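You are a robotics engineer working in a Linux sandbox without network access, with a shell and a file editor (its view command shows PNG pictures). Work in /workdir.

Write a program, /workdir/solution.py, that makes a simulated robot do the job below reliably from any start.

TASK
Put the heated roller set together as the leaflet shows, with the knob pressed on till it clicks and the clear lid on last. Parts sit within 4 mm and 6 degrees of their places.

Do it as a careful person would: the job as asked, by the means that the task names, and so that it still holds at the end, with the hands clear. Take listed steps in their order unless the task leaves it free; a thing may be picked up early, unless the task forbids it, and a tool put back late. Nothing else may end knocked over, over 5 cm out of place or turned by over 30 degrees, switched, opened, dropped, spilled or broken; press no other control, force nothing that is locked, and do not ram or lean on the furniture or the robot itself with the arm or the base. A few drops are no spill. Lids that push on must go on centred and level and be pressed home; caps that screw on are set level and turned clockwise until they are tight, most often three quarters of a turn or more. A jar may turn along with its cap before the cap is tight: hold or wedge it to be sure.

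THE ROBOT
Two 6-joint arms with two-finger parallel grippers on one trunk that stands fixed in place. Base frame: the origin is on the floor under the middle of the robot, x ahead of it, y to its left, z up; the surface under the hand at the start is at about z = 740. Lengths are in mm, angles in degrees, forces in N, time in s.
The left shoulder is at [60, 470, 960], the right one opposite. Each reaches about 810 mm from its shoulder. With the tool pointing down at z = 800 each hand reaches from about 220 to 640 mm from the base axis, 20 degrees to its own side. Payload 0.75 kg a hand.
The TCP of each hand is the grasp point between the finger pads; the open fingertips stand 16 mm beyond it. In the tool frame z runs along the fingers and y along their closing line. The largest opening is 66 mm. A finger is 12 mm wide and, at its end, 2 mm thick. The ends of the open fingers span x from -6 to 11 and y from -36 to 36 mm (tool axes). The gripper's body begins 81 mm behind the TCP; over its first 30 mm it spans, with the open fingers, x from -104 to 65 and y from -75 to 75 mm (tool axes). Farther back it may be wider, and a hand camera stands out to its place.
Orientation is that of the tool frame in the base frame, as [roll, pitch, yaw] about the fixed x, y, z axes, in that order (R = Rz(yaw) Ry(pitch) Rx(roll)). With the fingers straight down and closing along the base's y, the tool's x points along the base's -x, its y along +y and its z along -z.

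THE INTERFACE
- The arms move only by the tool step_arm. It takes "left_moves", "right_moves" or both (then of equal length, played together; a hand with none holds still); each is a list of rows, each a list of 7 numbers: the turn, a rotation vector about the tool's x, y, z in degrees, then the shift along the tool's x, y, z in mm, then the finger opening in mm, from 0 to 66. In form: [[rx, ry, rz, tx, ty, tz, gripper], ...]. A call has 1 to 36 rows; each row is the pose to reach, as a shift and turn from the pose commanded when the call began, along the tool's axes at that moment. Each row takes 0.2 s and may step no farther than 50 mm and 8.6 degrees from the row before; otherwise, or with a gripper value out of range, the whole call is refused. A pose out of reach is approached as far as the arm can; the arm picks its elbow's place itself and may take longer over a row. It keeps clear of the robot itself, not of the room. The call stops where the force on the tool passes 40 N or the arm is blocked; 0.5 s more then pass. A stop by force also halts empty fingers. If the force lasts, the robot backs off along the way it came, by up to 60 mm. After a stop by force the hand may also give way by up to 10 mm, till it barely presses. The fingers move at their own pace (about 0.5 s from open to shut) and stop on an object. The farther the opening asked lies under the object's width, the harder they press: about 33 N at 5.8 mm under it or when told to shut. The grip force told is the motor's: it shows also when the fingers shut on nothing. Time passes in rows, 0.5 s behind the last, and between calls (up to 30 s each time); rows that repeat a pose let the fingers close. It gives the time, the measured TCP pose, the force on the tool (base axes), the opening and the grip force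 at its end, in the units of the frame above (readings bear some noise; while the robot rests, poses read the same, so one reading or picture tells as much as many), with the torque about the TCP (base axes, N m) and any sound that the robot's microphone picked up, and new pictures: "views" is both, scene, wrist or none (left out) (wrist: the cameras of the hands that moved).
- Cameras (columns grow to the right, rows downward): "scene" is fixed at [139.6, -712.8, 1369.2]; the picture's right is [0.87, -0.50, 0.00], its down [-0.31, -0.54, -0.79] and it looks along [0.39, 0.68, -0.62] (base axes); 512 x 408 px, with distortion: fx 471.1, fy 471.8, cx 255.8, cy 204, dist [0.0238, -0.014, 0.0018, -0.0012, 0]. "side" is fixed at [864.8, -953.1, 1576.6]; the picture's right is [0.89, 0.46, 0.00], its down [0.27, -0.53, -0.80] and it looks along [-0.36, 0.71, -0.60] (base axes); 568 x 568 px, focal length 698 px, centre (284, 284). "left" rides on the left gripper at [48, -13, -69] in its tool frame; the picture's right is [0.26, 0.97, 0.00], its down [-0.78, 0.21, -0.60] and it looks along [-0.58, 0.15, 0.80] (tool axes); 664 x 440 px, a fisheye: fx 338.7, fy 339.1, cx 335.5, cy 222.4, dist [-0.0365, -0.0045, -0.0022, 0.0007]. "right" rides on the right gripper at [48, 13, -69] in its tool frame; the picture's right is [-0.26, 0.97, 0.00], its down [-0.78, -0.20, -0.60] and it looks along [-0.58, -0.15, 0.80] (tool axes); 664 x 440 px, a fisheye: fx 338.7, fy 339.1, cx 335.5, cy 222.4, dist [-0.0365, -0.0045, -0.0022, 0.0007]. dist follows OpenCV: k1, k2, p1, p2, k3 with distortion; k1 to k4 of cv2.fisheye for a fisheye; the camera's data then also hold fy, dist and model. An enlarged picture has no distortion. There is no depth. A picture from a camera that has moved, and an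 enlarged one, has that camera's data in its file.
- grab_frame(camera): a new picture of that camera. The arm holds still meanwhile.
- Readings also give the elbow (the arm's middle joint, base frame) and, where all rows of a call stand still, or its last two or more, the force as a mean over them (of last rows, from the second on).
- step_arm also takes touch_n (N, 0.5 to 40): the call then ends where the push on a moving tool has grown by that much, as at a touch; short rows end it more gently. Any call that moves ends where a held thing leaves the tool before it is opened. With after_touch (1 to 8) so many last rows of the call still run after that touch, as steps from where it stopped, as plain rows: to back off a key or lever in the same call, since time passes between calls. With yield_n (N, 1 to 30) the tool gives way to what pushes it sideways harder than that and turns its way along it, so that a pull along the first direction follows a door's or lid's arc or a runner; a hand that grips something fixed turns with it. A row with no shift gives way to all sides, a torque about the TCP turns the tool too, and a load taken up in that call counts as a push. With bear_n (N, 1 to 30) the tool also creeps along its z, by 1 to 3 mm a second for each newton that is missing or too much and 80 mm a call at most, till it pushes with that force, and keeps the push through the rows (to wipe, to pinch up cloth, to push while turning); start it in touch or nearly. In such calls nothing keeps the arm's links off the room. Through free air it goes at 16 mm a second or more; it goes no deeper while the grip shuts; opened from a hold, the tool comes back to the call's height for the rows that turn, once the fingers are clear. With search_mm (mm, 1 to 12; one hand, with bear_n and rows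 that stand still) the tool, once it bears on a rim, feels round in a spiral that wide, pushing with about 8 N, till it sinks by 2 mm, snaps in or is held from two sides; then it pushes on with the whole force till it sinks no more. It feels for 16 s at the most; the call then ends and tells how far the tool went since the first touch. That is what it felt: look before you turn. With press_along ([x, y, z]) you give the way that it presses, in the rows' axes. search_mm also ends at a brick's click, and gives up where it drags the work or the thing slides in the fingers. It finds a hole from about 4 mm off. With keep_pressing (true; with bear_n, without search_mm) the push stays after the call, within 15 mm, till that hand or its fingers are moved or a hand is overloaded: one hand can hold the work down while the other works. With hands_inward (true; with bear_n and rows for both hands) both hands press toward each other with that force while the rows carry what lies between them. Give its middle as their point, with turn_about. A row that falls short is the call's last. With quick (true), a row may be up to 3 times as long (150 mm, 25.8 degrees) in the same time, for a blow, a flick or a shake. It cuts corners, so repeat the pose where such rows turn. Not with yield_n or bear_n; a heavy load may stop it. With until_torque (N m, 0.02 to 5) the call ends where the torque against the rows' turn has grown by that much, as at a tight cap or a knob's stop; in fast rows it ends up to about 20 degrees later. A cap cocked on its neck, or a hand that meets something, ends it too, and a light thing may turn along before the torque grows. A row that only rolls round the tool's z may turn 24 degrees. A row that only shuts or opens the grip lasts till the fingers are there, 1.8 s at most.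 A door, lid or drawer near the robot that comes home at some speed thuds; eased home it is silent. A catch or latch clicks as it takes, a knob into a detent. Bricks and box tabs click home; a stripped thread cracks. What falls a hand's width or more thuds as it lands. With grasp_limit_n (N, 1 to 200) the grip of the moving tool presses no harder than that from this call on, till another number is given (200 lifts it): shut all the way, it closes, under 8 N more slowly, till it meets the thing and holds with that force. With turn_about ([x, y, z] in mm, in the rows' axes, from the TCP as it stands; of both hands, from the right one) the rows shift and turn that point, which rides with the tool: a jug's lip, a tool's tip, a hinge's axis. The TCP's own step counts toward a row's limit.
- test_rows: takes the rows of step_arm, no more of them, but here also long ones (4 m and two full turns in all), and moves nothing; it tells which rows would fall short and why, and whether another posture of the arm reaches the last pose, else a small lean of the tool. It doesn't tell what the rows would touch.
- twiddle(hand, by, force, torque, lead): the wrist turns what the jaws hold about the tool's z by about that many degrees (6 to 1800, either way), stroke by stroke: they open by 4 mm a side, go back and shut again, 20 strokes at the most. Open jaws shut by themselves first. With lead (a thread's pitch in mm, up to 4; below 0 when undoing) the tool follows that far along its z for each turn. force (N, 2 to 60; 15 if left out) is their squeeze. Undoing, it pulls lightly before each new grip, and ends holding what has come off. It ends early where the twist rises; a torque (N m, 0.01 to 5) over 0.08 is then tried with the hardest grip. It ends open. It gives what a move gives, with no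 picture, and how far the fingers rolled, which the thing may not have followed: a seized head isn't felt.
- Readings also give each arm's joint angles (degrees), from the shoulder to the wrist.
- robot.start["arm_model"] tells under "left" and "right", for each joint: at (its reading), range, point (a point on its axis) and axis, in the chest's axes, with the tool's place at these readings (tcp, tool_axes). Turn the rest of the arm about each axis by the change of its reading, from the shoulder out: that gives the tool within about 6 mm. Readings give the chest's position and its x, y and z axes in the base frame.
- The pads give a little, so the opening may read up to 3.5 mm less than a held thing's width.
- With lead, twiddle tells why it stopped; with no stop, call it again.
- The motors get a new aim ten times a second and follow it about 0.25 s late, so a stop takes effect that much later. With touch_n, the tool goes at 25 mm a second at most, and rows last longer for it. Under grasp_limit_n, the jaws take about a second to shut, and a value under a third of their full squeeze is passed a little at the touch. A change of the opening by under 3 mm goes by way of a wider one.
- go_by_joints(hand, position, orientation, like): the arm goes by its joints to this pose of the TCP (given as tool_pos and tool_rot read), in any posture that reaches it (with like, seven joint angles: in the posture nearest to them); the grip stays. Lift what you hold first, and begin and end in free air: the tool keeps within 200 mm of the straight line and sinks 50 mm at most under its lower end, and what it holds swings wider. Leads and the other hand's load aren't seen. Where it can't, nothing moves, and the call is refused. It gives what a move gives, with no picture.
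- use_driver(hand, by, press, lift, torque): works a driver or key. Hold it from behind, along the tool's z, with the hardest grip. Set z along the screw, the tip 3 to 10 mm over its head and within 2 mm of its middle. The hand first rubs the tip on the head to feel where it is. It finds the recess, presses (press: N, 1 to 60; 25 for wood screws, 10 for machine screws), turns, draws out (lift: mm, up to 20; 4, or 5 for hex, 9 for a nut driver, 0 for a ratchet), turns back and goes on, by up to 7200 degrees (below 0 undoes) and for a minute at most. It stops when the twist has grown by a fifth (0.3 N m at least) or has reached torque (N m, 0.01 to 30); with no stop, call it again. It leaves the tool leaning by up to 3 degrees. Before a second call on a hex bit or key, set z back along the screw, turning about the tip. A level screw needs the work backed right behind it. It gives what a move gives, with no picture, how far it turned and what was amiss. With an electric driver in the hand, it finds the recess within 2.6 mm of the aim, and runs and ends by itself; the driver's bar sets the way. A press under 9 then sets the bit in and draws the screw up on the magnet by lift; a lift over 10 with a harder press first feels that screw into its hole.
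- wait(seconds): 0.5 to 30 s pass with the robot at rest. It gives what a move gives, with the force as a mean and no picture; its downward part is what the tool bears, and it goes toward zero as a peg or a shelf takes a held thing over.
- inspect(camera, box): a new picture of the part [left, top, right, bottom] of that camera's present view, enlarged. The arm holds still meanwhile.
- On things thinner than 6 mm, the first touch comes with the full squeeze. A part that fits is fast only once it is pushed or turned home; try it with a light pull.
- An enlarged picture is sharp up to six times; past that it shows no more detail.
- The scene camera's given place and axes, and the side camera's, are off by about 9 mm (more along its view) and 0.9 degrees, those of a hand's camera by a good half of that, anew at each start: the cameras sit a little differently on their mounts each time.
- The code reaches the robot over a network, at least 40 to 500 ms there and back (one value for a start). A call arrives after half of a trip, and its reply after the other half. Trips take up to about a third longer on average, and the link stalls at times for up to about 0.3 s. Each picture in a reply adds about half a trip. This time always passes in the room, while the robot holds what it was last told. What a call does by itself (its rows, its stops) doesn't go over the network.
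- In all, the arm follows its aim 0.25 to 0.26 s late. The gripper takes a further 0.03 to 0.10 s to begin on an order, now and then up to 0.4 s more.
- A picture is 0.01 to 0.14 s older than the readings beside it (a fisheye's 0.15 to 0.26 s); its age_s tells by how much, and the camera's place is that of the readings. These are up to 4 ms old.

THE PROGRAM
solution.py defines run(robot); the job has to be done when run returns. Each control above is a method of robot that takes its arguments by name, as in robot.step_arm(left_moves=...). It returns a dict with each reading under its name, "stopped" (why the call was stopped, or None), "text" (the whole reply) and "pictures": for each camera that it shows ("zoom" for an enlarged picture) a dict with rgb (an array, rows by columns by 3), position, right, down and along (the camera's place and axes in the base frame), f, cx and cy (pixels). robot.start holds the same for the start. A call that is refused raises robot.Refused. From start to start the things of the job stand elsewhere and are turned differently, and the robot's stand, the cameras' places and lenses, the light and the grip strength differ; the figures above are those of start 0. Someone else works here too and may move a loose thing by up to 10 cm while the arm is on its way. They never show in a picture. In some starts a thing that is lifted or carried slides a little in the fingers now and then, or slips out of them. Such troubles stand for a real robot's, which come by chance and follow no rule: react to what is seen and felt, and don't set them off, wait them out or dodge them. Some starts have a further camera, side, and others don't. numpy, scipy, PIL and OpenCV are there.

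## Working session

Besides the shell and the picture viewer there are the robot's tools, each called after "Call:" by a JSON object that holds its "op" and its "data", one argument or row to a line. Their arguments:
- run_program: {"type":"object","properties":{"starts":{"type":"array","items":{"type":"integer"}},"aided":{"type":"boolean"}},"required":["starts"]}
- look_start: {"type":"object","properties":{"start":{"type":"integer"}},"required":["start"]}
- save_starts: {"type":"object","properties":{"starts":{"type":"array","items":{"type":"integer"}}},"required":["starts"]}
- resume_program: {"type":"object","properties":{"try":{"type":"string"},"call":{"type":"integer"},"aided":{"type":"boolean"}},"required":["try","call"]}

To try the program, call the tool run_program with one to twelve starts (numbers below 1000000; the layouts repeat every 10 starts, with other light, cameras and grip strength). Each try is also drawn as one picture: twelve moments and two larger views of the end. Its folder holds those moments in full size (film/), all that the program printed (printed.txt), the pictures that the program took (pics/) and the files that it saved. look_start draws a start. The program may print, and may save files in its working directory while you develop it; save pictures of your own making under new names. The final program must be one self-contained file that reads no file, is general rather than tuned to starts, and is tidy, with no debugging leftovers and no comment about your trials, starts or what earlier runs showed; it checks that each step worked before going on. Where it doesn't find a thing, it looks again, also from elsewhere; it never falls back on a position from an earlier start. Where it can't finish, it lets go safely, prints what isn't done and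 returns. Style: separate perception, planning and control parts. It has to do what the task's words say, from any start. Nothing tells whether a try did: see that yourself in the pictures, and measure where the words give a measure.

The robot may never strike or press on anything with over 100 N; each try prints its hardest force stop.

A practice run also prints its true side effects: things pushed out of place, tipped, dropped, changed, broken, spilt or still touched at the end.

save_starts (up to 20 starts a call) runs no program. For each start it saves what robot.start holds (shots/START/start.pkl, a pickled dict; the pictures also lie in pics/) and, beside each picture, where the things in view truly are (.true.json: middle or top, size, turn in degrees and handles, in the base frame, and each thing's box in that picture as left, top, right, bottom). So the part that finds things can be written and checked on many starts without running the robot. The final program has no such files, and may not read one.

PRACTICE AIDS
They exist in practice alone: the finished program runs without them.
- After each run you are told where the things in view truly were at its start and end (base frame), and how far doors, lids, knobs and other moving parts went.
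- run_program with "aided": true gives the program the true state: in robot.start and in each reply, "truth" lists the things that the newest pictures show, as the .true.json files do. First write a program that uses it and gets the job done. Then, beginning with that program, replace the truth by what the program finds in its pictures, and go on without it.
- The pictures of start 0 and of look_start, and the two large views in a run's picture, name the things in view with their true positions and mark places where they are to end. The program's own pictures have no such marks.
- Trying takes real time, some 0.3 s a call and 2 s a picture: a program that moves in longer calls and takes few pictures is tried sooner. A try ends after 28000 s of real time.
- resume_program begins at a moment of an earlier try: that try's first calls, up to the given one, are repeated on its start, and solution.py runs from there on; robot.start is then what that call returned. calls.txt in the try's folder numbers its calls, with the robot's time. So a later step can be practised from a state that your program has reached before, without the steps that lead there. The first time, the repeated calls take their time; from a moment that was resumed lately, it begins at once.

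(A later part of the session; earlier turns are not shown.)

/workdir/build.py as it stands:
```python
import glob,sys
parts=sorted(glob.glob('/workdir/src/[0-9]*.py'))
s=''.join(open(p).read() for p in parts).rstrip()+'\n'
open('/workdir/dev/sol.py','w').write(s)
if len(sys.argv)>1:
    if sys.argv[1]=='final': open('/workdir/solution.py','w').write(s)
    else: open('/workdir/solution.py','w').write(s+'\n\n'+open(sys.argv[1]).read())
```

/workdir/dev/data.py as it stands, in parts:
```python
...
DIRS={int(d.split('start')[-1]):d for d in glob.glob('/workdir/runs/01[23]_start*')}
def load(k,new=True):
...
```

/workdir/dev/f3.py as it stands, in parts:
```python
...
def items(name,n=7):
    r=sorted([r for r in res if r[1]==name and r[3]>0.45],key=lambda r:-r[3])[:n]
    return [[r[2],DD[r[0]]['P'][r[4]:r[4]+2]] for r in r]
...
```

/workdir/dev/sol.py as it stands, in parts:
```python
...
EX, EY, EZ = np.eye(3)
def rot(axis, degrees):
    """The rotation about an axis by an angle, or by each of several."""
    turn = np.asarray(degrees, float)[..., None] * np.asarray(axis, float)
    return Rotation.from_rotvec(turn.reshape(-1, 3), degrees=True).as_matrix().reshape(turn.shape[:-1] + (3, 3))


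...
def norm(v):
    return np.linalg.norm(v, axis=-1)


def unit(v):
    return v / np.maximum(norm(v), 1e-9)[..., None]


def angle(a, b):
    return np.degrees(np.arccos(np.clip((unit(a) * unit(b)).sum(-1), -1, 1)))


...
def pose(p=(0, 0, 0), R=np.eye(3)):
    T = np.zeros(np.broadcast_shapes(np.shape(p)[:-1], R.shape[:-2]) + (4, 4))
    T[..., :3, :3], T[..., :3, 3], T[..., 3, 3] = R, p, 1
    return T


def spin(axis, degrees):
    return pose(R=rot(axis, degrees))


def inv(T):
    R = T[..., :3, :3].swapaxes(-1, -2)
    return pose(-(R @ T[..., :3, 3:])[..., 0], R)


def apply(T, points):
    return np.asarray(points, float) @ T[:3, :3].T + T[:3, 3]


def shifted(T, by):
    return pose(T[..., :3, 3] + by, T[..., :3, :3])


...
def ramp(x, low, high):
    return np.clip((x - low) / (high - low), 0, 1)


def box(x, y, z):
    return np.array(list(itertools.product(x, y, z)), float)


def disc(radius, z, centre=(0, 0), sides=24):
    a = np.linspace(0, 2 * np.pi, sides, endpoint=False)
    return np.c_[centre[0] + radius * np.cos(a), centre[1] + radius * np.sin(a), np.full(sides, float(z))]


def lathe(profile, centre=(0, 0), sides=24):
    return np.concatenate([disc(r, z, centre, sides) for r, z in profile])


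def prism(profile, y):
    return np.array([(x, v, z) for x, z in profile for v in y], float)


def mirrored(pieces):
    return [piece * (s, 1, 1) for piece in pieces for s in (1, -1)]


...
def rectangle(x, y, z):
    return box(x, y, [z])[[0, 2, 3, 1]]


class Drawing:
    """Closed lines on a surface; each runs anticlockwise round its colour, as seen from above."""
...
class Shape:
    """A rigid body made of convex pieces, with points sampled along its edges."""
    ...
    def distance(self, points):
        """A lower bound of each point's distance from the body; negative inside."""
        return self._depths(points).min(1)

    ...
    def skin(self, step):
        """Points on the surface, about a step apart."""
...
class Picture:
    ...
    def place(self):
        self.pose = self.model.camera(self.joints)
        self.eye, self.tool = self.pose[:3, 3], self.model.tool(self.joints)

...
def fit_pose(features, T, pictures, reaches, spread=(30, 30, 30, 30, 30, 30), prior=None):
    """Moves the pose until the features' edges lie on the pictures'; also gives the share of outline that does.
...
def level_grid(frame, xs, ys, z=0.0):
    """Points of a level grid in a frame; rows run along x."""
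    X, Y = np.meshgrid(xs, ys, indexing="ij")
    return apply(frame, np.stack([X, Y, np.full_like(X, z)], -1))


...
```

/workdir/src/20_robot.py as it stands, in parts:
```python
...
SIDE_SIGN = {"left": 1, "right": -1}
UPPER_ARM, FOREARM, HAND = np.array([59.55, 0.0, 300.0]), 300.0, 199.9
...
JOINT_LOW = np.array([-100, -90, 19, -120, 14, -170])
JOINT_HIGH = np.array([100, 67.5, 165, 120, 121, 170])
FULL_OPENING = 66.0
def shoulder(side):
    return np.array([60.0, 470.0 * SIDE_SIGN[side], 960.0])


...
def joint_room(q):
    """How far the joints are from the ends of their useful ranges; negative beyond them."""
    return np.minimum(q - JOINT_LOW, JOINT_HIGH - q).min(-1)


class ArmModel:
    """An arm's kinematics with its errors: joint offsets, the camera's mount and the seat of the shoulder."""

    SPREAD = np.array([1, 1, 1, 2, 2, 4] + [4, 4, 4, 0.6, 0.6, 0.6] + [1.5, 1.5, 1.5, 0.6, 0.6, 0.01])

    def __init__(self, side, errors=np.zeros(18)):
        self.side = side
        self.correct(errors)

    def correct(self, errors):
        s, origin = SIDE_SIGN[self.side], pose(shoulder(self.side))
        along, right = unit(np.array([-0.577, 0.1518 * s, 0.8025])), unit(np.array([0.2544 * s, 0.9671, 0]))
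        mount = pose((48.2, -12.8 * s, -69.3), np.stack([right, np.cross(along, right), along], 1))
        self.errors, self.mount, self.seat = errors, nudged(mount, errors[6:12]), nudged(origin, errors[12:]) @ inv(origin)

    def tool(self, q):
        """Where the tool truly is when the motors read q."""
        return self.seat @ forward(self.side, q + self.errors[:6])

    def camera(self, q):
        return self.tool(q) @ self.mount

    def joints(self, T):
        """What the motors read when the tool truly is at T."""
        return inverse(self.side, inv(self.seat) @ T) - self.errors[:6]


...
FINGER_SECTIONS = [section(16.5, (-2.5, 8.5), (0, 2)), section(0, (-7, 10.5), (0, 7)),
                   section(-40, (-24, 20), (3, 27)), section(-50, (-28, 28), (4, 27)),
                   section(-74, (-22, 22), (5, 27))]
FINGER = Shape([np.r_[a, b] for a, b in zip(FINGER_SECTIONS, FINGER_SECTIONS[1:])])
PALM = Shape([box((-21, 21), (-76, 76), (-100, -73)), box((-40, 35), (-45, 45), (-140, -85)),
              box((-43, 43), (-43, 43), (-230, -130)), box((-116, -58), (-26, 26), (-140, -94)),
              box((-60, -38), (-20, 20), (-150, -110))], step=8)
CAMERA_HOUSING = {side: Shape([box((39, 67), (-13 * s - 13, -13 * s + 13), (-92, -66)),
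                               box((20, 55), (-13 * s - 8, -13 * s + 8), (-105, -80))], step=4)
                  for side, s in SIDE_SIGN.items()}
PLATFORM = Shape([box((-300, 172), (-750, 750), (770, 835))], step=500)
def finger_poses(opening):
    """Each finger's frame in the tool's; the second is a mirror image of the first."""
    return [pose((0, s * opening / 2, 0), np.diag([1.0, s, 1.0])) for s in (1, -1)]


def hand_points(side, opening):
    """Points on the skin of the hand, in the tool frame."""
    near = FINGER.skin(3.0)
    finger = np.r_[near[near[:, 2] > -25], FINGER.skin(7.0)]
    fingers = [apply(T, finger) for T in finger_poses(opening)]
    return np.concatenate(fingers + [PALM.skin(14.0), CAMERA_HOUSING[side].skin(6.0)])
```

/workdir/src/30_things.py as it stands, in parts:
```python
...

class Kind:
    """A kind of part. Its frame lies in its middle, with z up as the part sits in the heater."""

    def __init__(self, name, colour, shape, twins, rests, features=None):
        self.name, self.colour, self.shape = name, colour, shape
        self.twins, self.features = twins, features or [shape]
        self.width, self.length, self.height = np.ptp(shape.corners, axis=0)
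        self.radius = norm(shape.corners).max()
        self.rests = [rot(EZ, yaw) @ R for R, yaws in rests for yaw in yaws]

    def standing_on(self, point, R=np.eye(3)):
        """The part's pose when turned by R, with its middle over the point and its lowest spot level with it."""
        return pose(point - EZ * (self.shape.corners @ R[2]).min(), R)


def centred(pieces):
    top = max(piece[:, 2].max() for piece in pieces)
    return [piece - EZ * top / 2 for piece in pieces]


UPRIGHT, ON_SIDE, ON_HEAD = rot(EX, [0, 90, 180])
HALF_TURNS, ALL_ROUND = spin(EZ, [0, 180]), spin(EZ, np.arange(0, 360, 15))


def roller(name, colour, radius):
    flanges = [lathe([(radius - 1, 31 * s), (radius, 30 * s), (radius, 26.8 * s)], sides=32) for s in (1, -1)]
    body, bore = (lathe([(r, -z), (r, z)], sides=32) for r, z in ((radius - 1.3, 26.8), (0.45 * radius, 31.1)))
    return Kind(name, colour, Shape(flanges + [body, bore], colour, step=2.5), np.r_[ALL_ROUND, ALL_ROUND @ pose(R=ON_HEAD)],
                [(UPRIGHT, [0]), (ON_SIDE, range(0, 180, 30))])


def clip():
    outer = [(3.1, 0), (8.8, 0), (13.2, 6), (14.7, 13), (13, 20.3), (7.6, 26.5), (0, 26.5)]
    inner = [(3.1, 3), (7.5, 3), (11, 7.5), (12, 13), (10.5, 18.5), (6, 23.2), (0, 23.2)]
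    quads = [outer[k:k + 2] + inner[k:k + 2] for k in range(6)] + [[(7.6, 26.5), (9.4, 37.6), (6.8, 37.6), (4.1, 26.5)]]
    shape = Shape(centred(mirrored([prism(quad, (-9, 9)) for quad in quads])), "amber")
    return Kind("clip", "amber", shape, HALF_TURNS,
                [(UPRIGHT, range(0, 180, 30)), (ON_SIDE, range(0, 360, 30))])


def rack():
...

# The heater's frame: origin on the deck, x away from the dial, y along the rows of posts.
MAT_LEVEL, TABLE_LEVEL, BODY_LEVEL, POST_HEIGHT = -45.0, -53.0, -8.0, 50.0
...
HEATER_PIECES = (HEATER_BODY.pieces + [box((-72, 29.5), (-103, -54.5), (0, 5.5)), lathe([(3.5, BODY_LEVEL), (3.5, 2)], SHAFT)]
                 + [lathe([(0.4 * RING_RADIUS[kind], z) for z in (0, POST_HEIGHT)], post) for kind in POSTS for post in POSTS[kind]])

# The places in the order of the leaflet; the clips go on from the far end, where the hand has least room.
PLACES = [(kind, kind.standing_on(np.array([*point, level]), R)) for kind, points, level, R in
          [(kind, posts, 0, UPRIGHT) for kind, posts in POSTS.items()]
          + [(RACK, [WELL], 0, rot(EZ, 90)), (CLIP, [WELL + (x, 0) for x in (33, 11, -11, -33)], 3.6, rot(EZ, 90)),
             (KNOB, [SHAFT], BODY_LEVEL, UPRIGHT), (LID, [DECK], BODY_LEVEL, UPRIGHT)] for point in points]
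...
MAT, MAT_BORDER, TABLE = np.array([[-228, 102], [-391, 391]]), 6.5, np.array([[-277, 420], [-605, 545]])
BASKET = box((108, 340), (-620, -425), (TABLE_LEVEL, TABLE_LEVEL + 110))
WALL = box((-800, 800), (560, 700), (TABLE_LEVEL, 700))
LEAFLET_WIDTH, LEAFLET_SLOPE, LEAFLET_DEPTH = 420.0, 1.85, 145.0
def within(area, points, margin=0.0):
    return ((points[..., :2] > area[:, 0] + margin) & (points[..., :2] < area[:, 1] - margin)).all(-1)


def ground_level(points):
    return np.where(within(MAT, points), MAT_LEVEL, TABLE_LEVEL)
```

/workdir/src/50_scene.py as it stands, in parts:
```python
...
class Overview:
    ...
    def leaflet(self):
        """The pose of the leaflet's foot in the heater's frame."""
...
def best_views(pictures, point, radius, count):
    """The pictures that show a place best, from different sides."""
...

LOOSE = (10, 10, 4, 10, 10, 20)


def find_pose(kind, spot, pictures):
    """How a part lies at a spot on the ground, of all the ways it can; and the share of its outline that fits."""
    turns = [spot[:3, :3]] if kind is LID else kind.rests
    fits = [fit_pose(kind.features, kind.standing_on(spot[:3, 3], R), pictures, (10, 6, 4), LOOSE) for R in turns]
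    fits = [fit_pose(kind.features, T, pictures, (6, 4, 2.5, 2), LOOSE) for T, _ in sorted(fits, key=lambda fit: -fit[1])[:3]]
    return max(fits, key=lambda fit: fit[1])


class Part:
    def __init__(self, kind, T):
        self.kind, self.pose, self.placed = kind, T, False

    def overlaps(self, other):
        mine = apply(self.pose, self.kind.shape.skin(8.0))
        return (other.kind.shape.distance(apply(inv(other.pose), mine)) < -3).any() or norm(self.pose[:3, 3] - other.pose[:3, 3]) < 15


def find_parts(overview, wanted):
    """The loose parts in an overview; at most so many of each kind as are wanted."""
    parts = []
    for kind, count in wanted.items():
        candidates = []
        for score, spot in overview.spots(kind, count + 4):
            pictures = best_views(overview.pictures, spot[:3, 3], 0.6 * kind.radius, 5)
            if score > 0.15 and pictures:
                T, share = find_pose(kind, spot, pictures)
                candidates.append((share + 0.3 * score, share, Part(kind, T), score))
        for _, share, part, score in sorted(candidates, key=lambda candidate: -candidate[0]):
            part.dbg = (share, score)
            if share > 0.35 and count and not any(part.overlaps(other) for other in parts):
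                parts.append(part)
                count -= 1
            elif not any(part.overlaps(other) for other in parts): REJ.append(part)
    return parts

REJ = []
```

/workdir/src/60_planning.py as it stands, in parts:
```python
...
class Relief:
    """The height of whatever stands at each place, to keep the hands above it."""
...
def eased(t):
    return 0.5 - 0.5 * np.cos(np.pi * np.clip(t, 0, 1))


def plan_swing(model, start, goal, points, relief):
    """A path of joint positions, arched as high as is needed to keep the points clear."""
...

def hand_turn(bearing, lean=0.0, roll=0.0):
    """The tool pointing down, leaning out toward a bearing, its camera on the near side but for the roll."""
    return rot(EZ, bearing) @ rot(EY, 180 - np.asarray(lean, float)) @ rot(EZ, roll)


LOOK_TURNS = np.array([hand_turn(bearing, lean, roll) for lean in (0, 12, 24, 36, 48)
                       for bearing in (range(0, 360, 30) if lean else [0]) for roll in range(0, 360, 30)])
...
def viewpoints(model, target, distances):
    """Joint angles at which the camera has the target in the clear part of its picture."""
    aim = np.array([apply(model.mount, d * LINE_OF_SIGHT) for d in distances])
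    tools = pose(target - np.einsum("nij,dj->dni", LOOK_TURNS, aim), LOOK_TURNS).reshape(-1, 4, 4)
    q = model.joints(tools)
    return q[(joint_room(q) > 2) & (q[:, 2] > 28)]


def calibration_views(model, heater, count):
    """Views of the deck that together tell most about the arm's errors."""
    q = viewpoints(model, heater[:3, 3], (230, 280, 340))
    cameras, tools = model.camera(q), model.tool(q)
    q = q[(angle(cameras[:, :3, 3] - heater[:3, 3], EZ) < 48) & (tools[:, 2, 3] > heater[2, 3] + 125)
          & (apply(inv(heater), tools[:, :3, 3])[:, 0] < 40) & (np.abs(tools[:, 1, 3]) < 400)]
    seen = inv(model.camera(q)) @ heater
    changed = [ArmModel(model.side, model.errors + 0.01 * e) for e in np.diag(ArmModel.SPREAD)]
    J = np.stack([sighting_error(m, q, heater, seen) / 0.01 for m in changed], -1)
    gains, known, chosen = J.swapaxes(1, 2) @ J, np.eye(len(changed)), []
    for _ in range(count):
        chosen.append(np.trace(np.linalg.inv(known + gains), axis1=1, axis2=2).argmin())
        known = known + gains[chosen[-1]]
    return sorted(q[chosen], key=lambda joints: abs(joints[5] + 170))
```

```bash
cd /workdir; python3 - <<'EOF'
s=open('src/60_planning.py').read()
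a=s.index('def hand_turn('); b=s.index('LOOK_TURNS')
ht=s[a:b]; s=s[:a]+s[b:]
open('src/60_planning.py','w').write(s)
r=open('src/20_robot.py').read()
r=r.replace('class ArmModel:',ht+'class ArmModel:')
r=r.replace('''def hand_points(side, opening):
    """Points on the skin of the hand, in the tool frame."""
    near = FINGER.skin(3.0)
    finger = np.r_[near[near[:, 2] > -25], FINGER.skin(7.0)]
    fingers = [apply(T, finger) for T in finger_poses(opening)]
    return np.concatenate(fingers + [PALM.skin(14.0), CAMERA_HOUSING[side].skin(6.0)])
''','''def hand_points(side, opening):
    """Points along the edges of the hand, in the tool frame."""
    finger = np.r_[FINGER.corners, FINGER.edge[::2]]
    return np.concatenate([apply(T, finger) for T in finger_poses(opening)]
                          + [points for shape in (PALM, CAMERA_HOUSING[side]) for points in (shape.corners, shape.edge)])
''')
r=r.replace("for a, b in zip(FINGER_SECTIONS, FINGER_SECTIONS[1:])])","for a, b in zip(FINGER_SECTIONS, FINGER_SECTIONS[1:])], step=3)")
r=r.replace("(-150, -110))], step=8)","(-150, -110))], step=12)").replace("(-105, -80))], step=4)","(-105, -80))], step=7)")
open('src/20_robot.py','w').write(r)

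s=open('src/30_things.py').read()
a=s.index('class Kind:'); b=s.index("# The heater's frame")
s=s[:a]+'''class Kind:
    """A kind of part. Its frame lies in its middle, with z up as the part sits in the heater.

    Twins are the turns that leave it looking the same, rests the ways it can lie, and grips the tool's
    poses in its frame, each with a cost. The entry is how far it slides down into its place.
    """

    def __init__(self, name, colour, shape, twins, rests, grips, grip_width, entry, features=None):
        self.name, self.colour, self.shape, self.features = name, colour, shape, features or [shape]
        self.twins, self.rests = twins, [rot(EZ, yaw) @ R for R, yaws in rests for yaw in yaws]
        self.grips, self.grip_cost = map(np.array, zip(*grips))
        self.grip_width, self.entry = grip_width, entry
        self.width, self.length, self.height = np.ptp(shape.corners, axis=0)
        self.radius, self.round = norm(shape.corners).max(), len(twins) > 2

    def standing_on(self, point, R=np.eye(3)):
        """The part's pose when turned by R, with its middle over the point and its lowest spot level with it."""
        return pose(point - EZ * (self.shape.corners @ R[2]).min(), R)


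def centred(pieces):
    top = max(piece[:, 2].max() for piece in pieces)
    return [piece - EZ * top / 2 for piece in pieces]


def grips(holds, leans):
    """Grips that close along x and lean toward y; a hold is (y, z, how far out on the pads it lies, cost)."""
    return [(pose((0, y, z), hand_turn(90, lean, roll)) @ pose((-2, 0, -out)), cost + min(lean / 70, 1) ** 2 + roll / 400)
            for y, z, out, cost in holds for lean in leans for roll in (0, 180)]


UPRIGHT, ON_SIDE, ON_HEAD = rot(EX, [0, 90, 180])
HALF_TURNS, ALL_ROUND = spin(EZ, [0, 180]), spin(EZ, np.arange(0, 360, 15))
LEANS = (0, 12, 22, 30, 38, 45, 51, 57, 63, 69)


def roller(name, colour, radius):
    flanges = [lathe([(radius - 1, 31 * s), (radius, 30 * s), (radius, 26.8 * s)], sides=32) for s in (1, -1)]
    body, bore = (lathe([(r, -z), (r, z)], sides=32) for r, z in ((radius - 1.3, 26.8), (0.45 * radius, 31.1)))
    return Kind(name, colour, Shape(flanges + [body, bore], colour, step=2.5), np.r_[ALL_ROUND, ALL_ROUND @ pose(R=ON_HEAD)],
                [(UPRIGHT, [0]), (ON_SIDE, range(0, 180, 30))],
                grips([(0, 17, 3, 0), (0, 22, 6, 0.3), (0, 22, 11, 0.9)], LEANS) + grips([(0, 0, 5, 0), (0, 0, 10, 0.5)], [90]),
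                grip_width=1.9 * radius, entry=50)


def clip():
    outer = [(3.1, 0), (8.8, 0), (13.2, 6), (14.7, 13), (13, 20.3), (7.6, 26.5), (0, 26.5)]
    inner = [(3.1, 3), (7.5, 3), (11, 7.5), (12, 13), (10.5, 18.5), (6, 23.2), (0, 23.2)]
    quads = [outer[k:k + 2] + inner[k:k + 2] for k in range(6)] + [[(7.6, 26.5), (9.4, 37.6), (6.8, 37.6), (4.1, 26.5)]]
    shape = Shape(centred(mirrored([prism(quad, (-9, 9)) for quad in quads])), "amber")
    return Kind("clip", "amber", shape, HALF_TURNS, [(UPRIGHT, range(0, 180, 30)), (ON_SIDE, range(0, 360, 30))],
                grips([(0, 18, 8, 0), (-4, 18, 8, 0.4), (-6, 18, 9, 0.9)], LEANS + (90,)), grip_width=18.8, entry=22.5)


def rack():
    plate = box((-20.5, 20.5), (-45.8, 45.8), (0, 3.6))
    rail = prism([(s * x, z) for x, z in ((2.1, 3.6), (2.1, 23), (0.9, 26)) for s in (1, -1)], (-44, 44))
    fins = [np.r_[box((-12, 12), (y - 1, y + 1), (3.6, 12)), box((-12, 12), [y], [17])] for y in range(-44, 45, 22)]
    return Kind("rack", "grey", Shape(centred([plate, rail] + fins), step=3), HALF_TURNS, [(UPRIGHT, range(0, 180, 15))],
                grips([(-11, 7.5, 9, 0), (-33, 7.5, 9, 1.5)], LEANS[:8]), grip_width=4.2, entry=5.5)


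def knob():
    shape = Shape(centred([lathe([(13, 0), (13, 20), (12, 21)], sides=32)]))
    return Kind("knob", "slate", shape, ALL_ROUND, [(UPRIGHT, [0]), (ON_SIDE, range(0, 360, 30))],
                grips([(0, 5, 8, 0), (0, 4, 11, 0.6)], LEANS) + grips([(0, 0, 9, 0.5)], [90]) + grips([(0, -4, 11, 1)], (125, 135)),
                grip_width=26, entry=10)


def lid():
    shell, handle = centred([box((-83, 83), (-123, 123), (0, 82)),
                             prism([(-7, 82), (7, 82), (7, 101), (4, 104), (-4, 104), (-7, 101)], (-35, 35))])
    rims = Drawing([rectangle((-82, 82), (-122, 122), z) for z in (-51, 29)], "bright line", step=8)
    return Kind("lid", "clear", Shape([shell, handle], step=20), HALF_TURNS, [(UPRIGHT, range(0, 180, 15))],
                grips([(y, 43.5, 8, (y / 16) ** 2) for y in (0, -10, -20, -27)], LEANS), grip_width=14, entry=70,
                features=[rims, Shape([handle], step=4)])


LARGE, MEDIUM, SMALL = (roller("large roller", "purple", 18.9), roller("medium roller", "teal", 15.8),
                        roller("small roller", "pink", 12.6))
CLIP, RACK, KNOB, LID = clip(), rack(), knob(), lid()

'''+s[b:]
s=s.replace("# The places in the order of the leaflet; the clips go on from the far end, where the hand has least room.","# The parts' places, in the order of the leaflet.")
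open('src/30_things.py','w').write(s)

s=open('src/50_scene.py').read()
a=s.index('LOOSE = ')
s=s[:a]+'''LOOSE = (10, 10, 4, 10, 10, 20)


def best_fit(kind, starts, pictures, spread):
    """The pose, of those reached from these starts, that fits best; and the share of its outline that does."""
    fits = sorted((fit_pose(kind.features, T, pictures, (10, 6, 4), spread) for T in starts), key=lambda fit: -fit[1])
    return max((fit_pose(kind.features, T, pictures, (5, 3, 2, 1.5), spread) for T, _ in fits[:3]), key=lambda fit: fit[1])


def find_pose(kind, spot, pictures):
    """How a part lies at a spot on the ground, of all the ways it can; and the share of its outline that fits."""
    turns = [spot[:3, :3]] if kind is LID else [spot[:3, :3] @ rot(EZ, yaw) for yaw in (0, -12, 12)] if kind is RACK else kind.rests
    T, share = best_fit(kind, [kind.standing_on(spot[:3, 3], R) for R in turns], pictures, LOOSE)
    if share < 0.85:
        T, share = best_fit(kind, [T] + [shifted(T, 14 * way) for way in disc(1, 0, sides=6)], pictures, LOOSE)
    return T, share


class Part:
    """A part as last seen; its place is the one in the heater that it has been put into, if any."""

    def __init__(self, kind, T, share):
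        self.kind, self.share, self.place = kind, share, None
        self.move_to(T)

    def move_to(self, T):
        """Takes a pose; a round part's turn about its own axis is chosen so that its x lies level."""
        axis = T[:3, 2]
        if self.kind.round:
            across = np.cross(EZ, axis) if abs(axis[2]) < 0.99 else np.cross(EY, axis)
            T = pose(T[:3, 3], np.stack([unit(across), np.cross(axis, unit(across)), axis], 1))
        self.pose, self.middle = T, T[:3, 3]

    def overlaps(self, other):
        mine = apply(inv(other.pose) @ self.pose, self.kind.shape.edge)
        return (other.kind.shape.distance(mine) < -4).any() or norm(self.middle - other.middle) < 15

    def __str__(self):
        return "%s at %s" % (self.kind.name, self.middle.round().astype(int))


def find_parts(overview, wanted, known):
    """The loose parts in an overview, beside the known ones; at most so many of each kind as are wanted."""
    parts = list(known)
    for kind, count in wanted.items():
        candidates = []
        for score, spot in overview.spots(kind, count + 4) if count else []:
            pictures = best_views(overview.pictures, spot[:3, 3], 0.6 * kind.radius, 5)
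            if score > 0.15 and pictures and sum(part.share > 0.8 for _, part in candidates) < count:
                part = Part(kind, *find_pose(kind, spot, pictures))
                if not any(part.overlaps(other) for other in parts + [p for _, p in candidates if p.share > part.share]):
                    candidates = [c for c in candidates if not c[1].overlaps(part)] + [(part.share + 0.3 * score, part)]
        parts += [part for worth, part in sorted(candidates, key=lambda candidate: -candidate[0])[:count] if worth > 0.7]
    return parts


def refit(kind, T, pictures, spread):
    """Fits a pose that is nearly known, and searches round it if that doesn't do."""
    fit = fit_pose(kind.features, T, pictures, (6, 4, 3, 2, 1.5, 1.5), spread, prior=T)
    if fit[1] < 0.7:
        starts = [shifted(T, 8 * way) for way in np.r_[np.eye(3), -np.eye(3)]]
        fit = max(fit, best_fit(kind, starts, pictures, spread), key=lambda found: found[1])
    return fit


def pose_in_hand(kind, expected, picture):
    """A held part's pose in the tool frame, and the share of its outline that fits; it can slide and turn on the pads."""
    R = np.kron(np.eye(2), picture.tool[:3, :3])
    spread = R @ np.diag(np.square([6, 1.0, 6, 2, 10, 2])) @ R.T
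    T, share = refit(kind, picture.tool @ expected, [picture], spread)
    return inv(picture.tool) @ T, share


class Bench:
    """What is known of the bench: where the heater, the leaflet and the parts are."""

    def __init__(self, heater):
        self.heater, self.leaflet, self.parts = heater, None, []

    def pieces(self, without=None):
        """All that stands on the bench, as convex pieces; until it has been looked over, all that may."""
        local = [box(*TABLE, [TABLE_LEVEL]), box(*MAT, [MAT_LEVEL]), BASKET, WALL] + HEATER_PIECES
        foot, half = self.leaflet, LEAFLET_WIDTH / 2 + 3
        if foot is None:
            local.append(box(*TABLE, [MAT_LEVEL + LID.height]))
            foot, half = pose((115, 0, TABLE_LEVEL)), 350
        local += [apply(foot, box((x - 3, 2 * LEAFLET_DEPTH), (-half, half), [LEAFLET_SLOPE * (x + 8)])) for x in np.arange(0, LEAFLET_DEPTH, 8)]
        return ([apply(self.heater, piece) for piece in local] + PLATFORM.pieces
                + [apply(part.pose, piece) for part in self.parts if part is not without for piece in part.kind.shape.pieces])

    def on_ground(self, point):
        local = apply(inv(self.heater), point)
        return apply(self.heater, [*local[:2], ground_level(local)])


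'''
open('src/50_scene.py','w').write(s)

s=open('src/60_planning.py').read()
s=s.replace('''LOOK_TURNS = np.array(''','''def plan_path(model, start, goal, points, relief):
    """A path of joint positions that rises clear of all things, swings over them and comes down at the goal."""
    def rise(q):
        T = model.tool(q)
        height = np.clip(8 - relief.gap(T, points, 14), 0, 130)
        steps = eased(np.linspace(0, 1, int(np.ceil(height / 20)) + 1))
        return np.clip(model.joints(shifted(T, np.outer(height * steps, EZ))), np.minimum(JOINT_LOW, q), np.maximum(JOINT_HIGH, q))

    up, down = rise(start), rise(goal)[::-1]
    return np.r_[up[1:], plan_swing(model, up[-1], down[0], points, relief), down[1:]]


def strain(q):
    """What a posture costs: more as the elbow straightens or the wrist lines up, and without bound out of range."""
    cost = 6 * ramp(q[..., 2], 58, 20) ** 3 + 1.5 * ramp(q[..., 4], 32, 14) ** 2 + 0.5 * ramp(joint_room(q), 8, 0)
    return np.where(joint_room(q) > 0, cost, np.inf)


STAND_OFF, PICK_ROOM, RELEASE_ROOM, EXTRA_MOVE = 55.0, 11.0, 7.0, 3.0


def hold_cost(model, kind, tools, relief, picking):
    """What it costs to pick up a part, or to put it in its place, with the tool at each of these poses."""
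    flat, cost = tools.reshape(-1, 4, 4), np.full(tools.size // 16, np.inf)
    near = norm(flat[:, :3, 3] - HAND * flat[:, :3, 2] - shoulder(model.side)) < 630
    live = np.flatnonzero(near & (flat[:, 2, 2] < -0.2))
    back = [0, 0.3, 1] if picking else [0]
    stages = [flat[live] @ pose(-STAND_OFF * share * EZ) for share in back]
    q = model.joints(np.array([stages[0], stages[-1], shifted(flat[live], EZ * (40 if picking else kind.entry + 12))]))
    cost[live] = (0.6 if picking else 1.0) * strain(q[0]) + 0.25 * strain(q[1:]).sum(0)
    cost[live[np.abs(q - q[0]).max((0, 2)) > 50]] = np.inf
    points = hand_points(model.side, kind.grip_width + (PICK_ROOM if picking else RELEASE_ROOM))
    live = live[np.isfinite(cost[live])]
    for margin, height, price in ((7, 2.5, 0.6), (4, 2.0, 1.5), (2, 1.0, 3.0), (1, 0.5, np.inf)):
        gap = np.min([relief.gap(flat[live] @ pose(-STAND_OFF * share * EZ), points, margin) for share in back], 0)
        live = live[gap < height]
        cost[live] += price
    return cost.reshape(tools.shape[:-2])


class Station:
    """A pose of a part, with the best way for each arm to hold it there in each grip."""

    def __init__(self, models, kind, T, relief, picking, extra=0.0):
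        self.pose, self.extra = T, extra
        tools = (T @ kind.twins) @ kind.grips[:, None]
        costs = np.array([hold_cost(model, kind, tools, relief, picking) for model in models])
        self.cost, self.tool = costs.min(2) + kind.grip_cost / 2 + extra, tools[np.arange(len(tools)), costs.argmin(2)]


def free_spots(bench, kind, relief, count):
    """Places on the mat, spread over it, where a part can be set down."""
    cells = level_grid(np.eye(4), np.arange(*MAT[0], 10), np.arange(*MAT[1], 10), MAT_LEVEL).reshape(-1, 3)
    spots = apply(bench.heater, cells[within(MAT, cells, min(kind.radius, 60))])
    spots = spots[relief.height(spots, int(np.hypot(kind.width, kind.length) / 2) + 12) < spots[:, 2] + 2]
    chosen, worth = [], -norm(spots - apply(bench.heater, (-180, -60, MAT_LEVEL)))
    while len(chosen) < count and np.isfinite(worth).any():
        chosen.append(spots[worth.argmax()])
        worth[norm(spots - chosen[-1]) < 45] = -np.inf
    return chosen


def plan_moves(models, bench, part, goals):
    """The cheapest way to get a part to one of the goals, by way of the mat where that is better.

    Gives its cost and its first move, as (arm's number, tool's pose at the pick, station at the end).
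    """
    kind, relief = part.kind, Relief(bench.pieces(without=part))
    start = Station(models, kind, part.pose, relief, True)
    if not np.isfinite(start.cost).any():
        return np.inf, None

    def onward(station, ends):
        return min(((station.cost + end.cost).min() + rest, k) for k, (end, rest) in enumerate(ends))

    ends = [(goal, 0.0) for goal in goals]
    for good_enough, turns, count in ((EXTRA_MOVE + 1.5, [R for R in kind.rests if R[2, 2] > 0.9], 14), (4 * EXTRA_MOVE, kind.rests, 4)):
        if onward(start, ends)[0] > good_enough:
            stops = [Station(models, kind, kind.standing_on(spot, R), relief, True)
                     for spot in free_spots(bench, kind, relief, count) for R in turns]
            ends += [(stop, onward(stop, ends)[0] + EXTRA_MOVE) for stop in stops]
    cost, k = onward(start, ends)
    best = np.unravel_index((start.cost + ends[k][0].cost).argmin(), start.cost.shape)
    return cost, (best[0], start.tool[best], ends[k][0])


LOOK_TURNS = np.array(''')
s=s.replace('''def calibration_views(''','''def close_views(model, now, part, relief, count):
    """Joint angles from which to see a part well, near the present ones and from different sides."""
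    q = viewpoints(model, part.middle, np.array([170, 210, 260]) + part.kind.radius / 2)
    q = q[relief.gap(model.tool(q), hand_points(model.side, FULL_OPENING), 14) > 12]
    sights = model.camera(q)[:, :3, 3] - part.middle
    line = part.middle + np.linspace(0.15, 1, 30)[:, None, None] * sights
    hidden = (relief.height(line, 6) > line[..., 2]).any(0)
    cost, chosen = np.abs(angle(sights, EZ) - 30) / 10 + norm(sights) / 60 + 5 * hidden, []
    for _ in range(count if len(q) else 0):
        best = (cost + np.abs(q - now).max(1) / 30).argmin()
        now, cost = q[best], cost + 6 * ramp(angle(sights, sights[best]), 45, 15)
        chosen.append(now)
    return chosen


def survey_views(model, heater):
    """Joint angles from which an arm sees its half of the bench."""
    side = SIDE_SIGN[model.side]
    q = np.array([model.joints(pose((x, side * y, heater[2, 3] + 217), hand_turn(0)))
                  for x, y in ((320, 130), (450, 130), (530, 240), (560, 380), (450, 390), (320, 390))])
    return q[joint_room(q) > 0]


def calibration_views(''')
open('src/60_planning.py','w').write(s)
EOF
python3 build.py; cd dev; cat > pl1.py <<'EOF'
from data import *
KINDS={x.name:x for x in (LARGE,MEDIUM,SMALL,CLIP,RACK,KNOB,LID)}
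def bench_of(k):
    D=pickle.load(open(DIRS[k]+'/cal.pkl','rb')); X=pickle.load(open(DIRS[k]+'/parts.pkl','rb'))
    B=Bench(D['H']); B.leaflet=X['leaflet']; B.parts=[Part(KINDS[n],T,1) for n,T in X['parts']]
    return B,[ArmModel(s,e) for s,e in D['errors'].items()]
def describe(M,K,T,tool,end,arm):
    g=inv(T)@tool; q=M[arm].joints(tool)
    return '%s lean%.0f q3=%.0f'%(M[arm].side[0],angle(tool[:3,2],-EZ),q[2])
if __name__=='__main__':
  print(len(hand_points('left',30)))
  for k in [int(a) for a in sys.argv[1:]]:
    B,M=bench_of(k); t0=time.time()
    places=[(K,B.heater@T) for K,T in PLACES]
    for K in (LARGE,MEDIUM,SMALL,RACK,CLIP,KNOB,LID):
        mine=sorted([T for kk,T in places if kk is K],key=lambda T:-min(norm(T[:3,3]-shoulder(s)) for s in SIDE_SIGN)); line=[]
        for T in mine:
            rel=Relief(B.pieces()); goal=Station(M,K,T,rel,False)
            opts=[(plan_moves(M,B,p,[goal]),p) for p in B.parts if p.kind is K and p.place is None]
            (c,mv),p=min(opts,key=lambda o:o[0][0]); txt='%.1f(%.1f)'%(c,goal.cost.min())
            for _ in range(4):
                if not np.isfinite(c): break
                arm,tool,end=mv; i=np.unravel_index((Station(M,K,p.pose,Relief(B.pieces(p)),True).cost+end.cost).argmin(),end.cost.shape)
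                txt+=' %s%.0f/%.0f>%.0f/%.0f%s'%(M[arm].side[0],angle(tool[:3,2],-EZ),M[arm].joints(tool)[2],angle(end.tool[i][:3,2],-EZ),M[arm].joints(end.tool[i])[2],'^' if end.tool[i][2,0]>0.05 else '')
                if end is goal: break
                p.move_to(end.pose); c,mv=plan_moves(M,B,p,[goal])
            p.move_to(T); p.place=1; line.append(txt)
        print(k,K.name[:6],' | '.join(line),flush=True)
    print('time %.0f'%(time.time()-t0))
EOF
export OMP_NUM_THREADS=1; (python3 pl1.py 5 17 > sa.txt 2>&1 &) ; python3 pl1.py 0 14; sleep 15; cat sa.txt
```

```text
636
0 large  0.7(0.4) r51/112>51/50 | 3.7(0.5) r1/86>0/59 l45/70>45/55 | 3.3(0.1) r0/75>0/59 l38/69>38/59 | inf(0.1)
0 medium 0.2(0.1) l30/93>30/58 | 3.1(0.1) r1/60>0/56 l22/60>22/60 | 3.1(0.0) r21/61>22/79 l12/61>12/58
0 small  0.4(0.0) r38/67>38/52 | 1.7(0.0) l57/47>57/93 | 4.3(0.0) r44/123>45/69 l0/77>0/59
0 rack 0.4(0.2) r39/101>38/49
0 clip 0.9(0.5) r58/70>57/50 | 1.7(0.5) r38/50>38/41 | 3.8(0.4) l1/57>0/85 r38/60>38/50 | 5.2(0.3) l22/74>22/73^ r38/75>38/57
0 knob inf(0.0)
0 lid 3.6(0.3) l0/80>0/115 l51/98>51/55
time 29
14 large  0.7(0.4) r57/124>57/52 | 3.6(0.4) r1/62>0/68 l45/69>45/53 | 3.3(0.1) r11/62>12/80 l38/65>38/60 | 3.3(0.1) r22/56>22/88 l30/59>30/63
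14 medium 0.2(0.1) l30/62>30/56 | 3.1(0.1) r0/75>0/68 l22/62>22/59 | 3.1(0.0) r11/61>12/80 l22/62>22/71
14 small  0.3(0.0) l38/52>38/64 | 3.6(0.0) r51/111>51/46 | 3.2(0.0) r30/57>30/91 l12/52>12/67
14 rack 0.4(0.2) r45/86>45/54
14 clip 2.3(0.7) l64/89>63/43 | 2.2(0.5) r28/108>63/60^ | 2.2(0.4) l27/116>63/58^ | 2.3(0.4) l20/97>69/64^
14 knob 0.1(0.0) l24/133>22/60
14 lid 3.6(0.3) l3/69>0/114 l51/97>51/54
time 30
636
5 large  4.6(3.9) r63/126>63/39 | 1.8(1.4) l51/66>51/44 | 1.2(0.9) r57/83>57/47 | 3.8(0.3) r37/54>38/84 l45/70>45/51
5 medium 1.3(0.6) r51/76>51/44 | 3.4(0.2) r1/119>0/65 l38/56>38/52 | 3.5(0.1) r38/54>38/84 l30/64>30/55
5 small  0.3(0.2) l38/71>38/54 | 2.1(0.1) r69/98>69/44 | 3.1(0.0) r12/63>12/63 l22/56>22/62
5 rack 5.1(0.2) l54/127>45/43 r45/79>45/56
5 clip 0.9(0.6) r58/73>57/49 | 3.9(0.5) l2/110>0/58 r51/70>51/54 | 5.6(0.4) l1/136>0/60 r52/81>38/49 | 5.6(0.3) l2/126>0/60 r52/81>38/57
5 knob 0.3(0.0) l35/79>38/52
5 lid inf(inf)
time 38
17 large  0.7(0.4) r52/113>51/48 | 3.6(0.4) r1/73>0/75 l45/56>45/54 | 3.3(0.1) r12/60>12/85 l38/57>38/60 | 5.5(0.1) r36/47>51/69 l30/64>30/64
17 medium 0.2(0.1) l30/63>30/57 | 3.2(0.1) r22/84>22/58 l22/67>22/60 | 3.9(0.0) r40/99>51/68 l12/66>12/57
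17 small  0.2(0.0) l30/59>30/66 | 3.6(0.0) r45/74>45/38 | 3.1(0.0) r21/61>22/57 l0/66>0/59
17 rack 0.4(0.2) r45/98>45/54
17 clip 1.0(0.6) r57/100>57/49 | 1.1(0.5) r57/93>57/57 | 0.9(0.4) r38/60>38/48 | 0.8(0.4) l44/105>45/52
17 knob 0.1(0.0) l21/118>22/61
17 lid 0.6(0.3) l51/90>51/55
time 32
```

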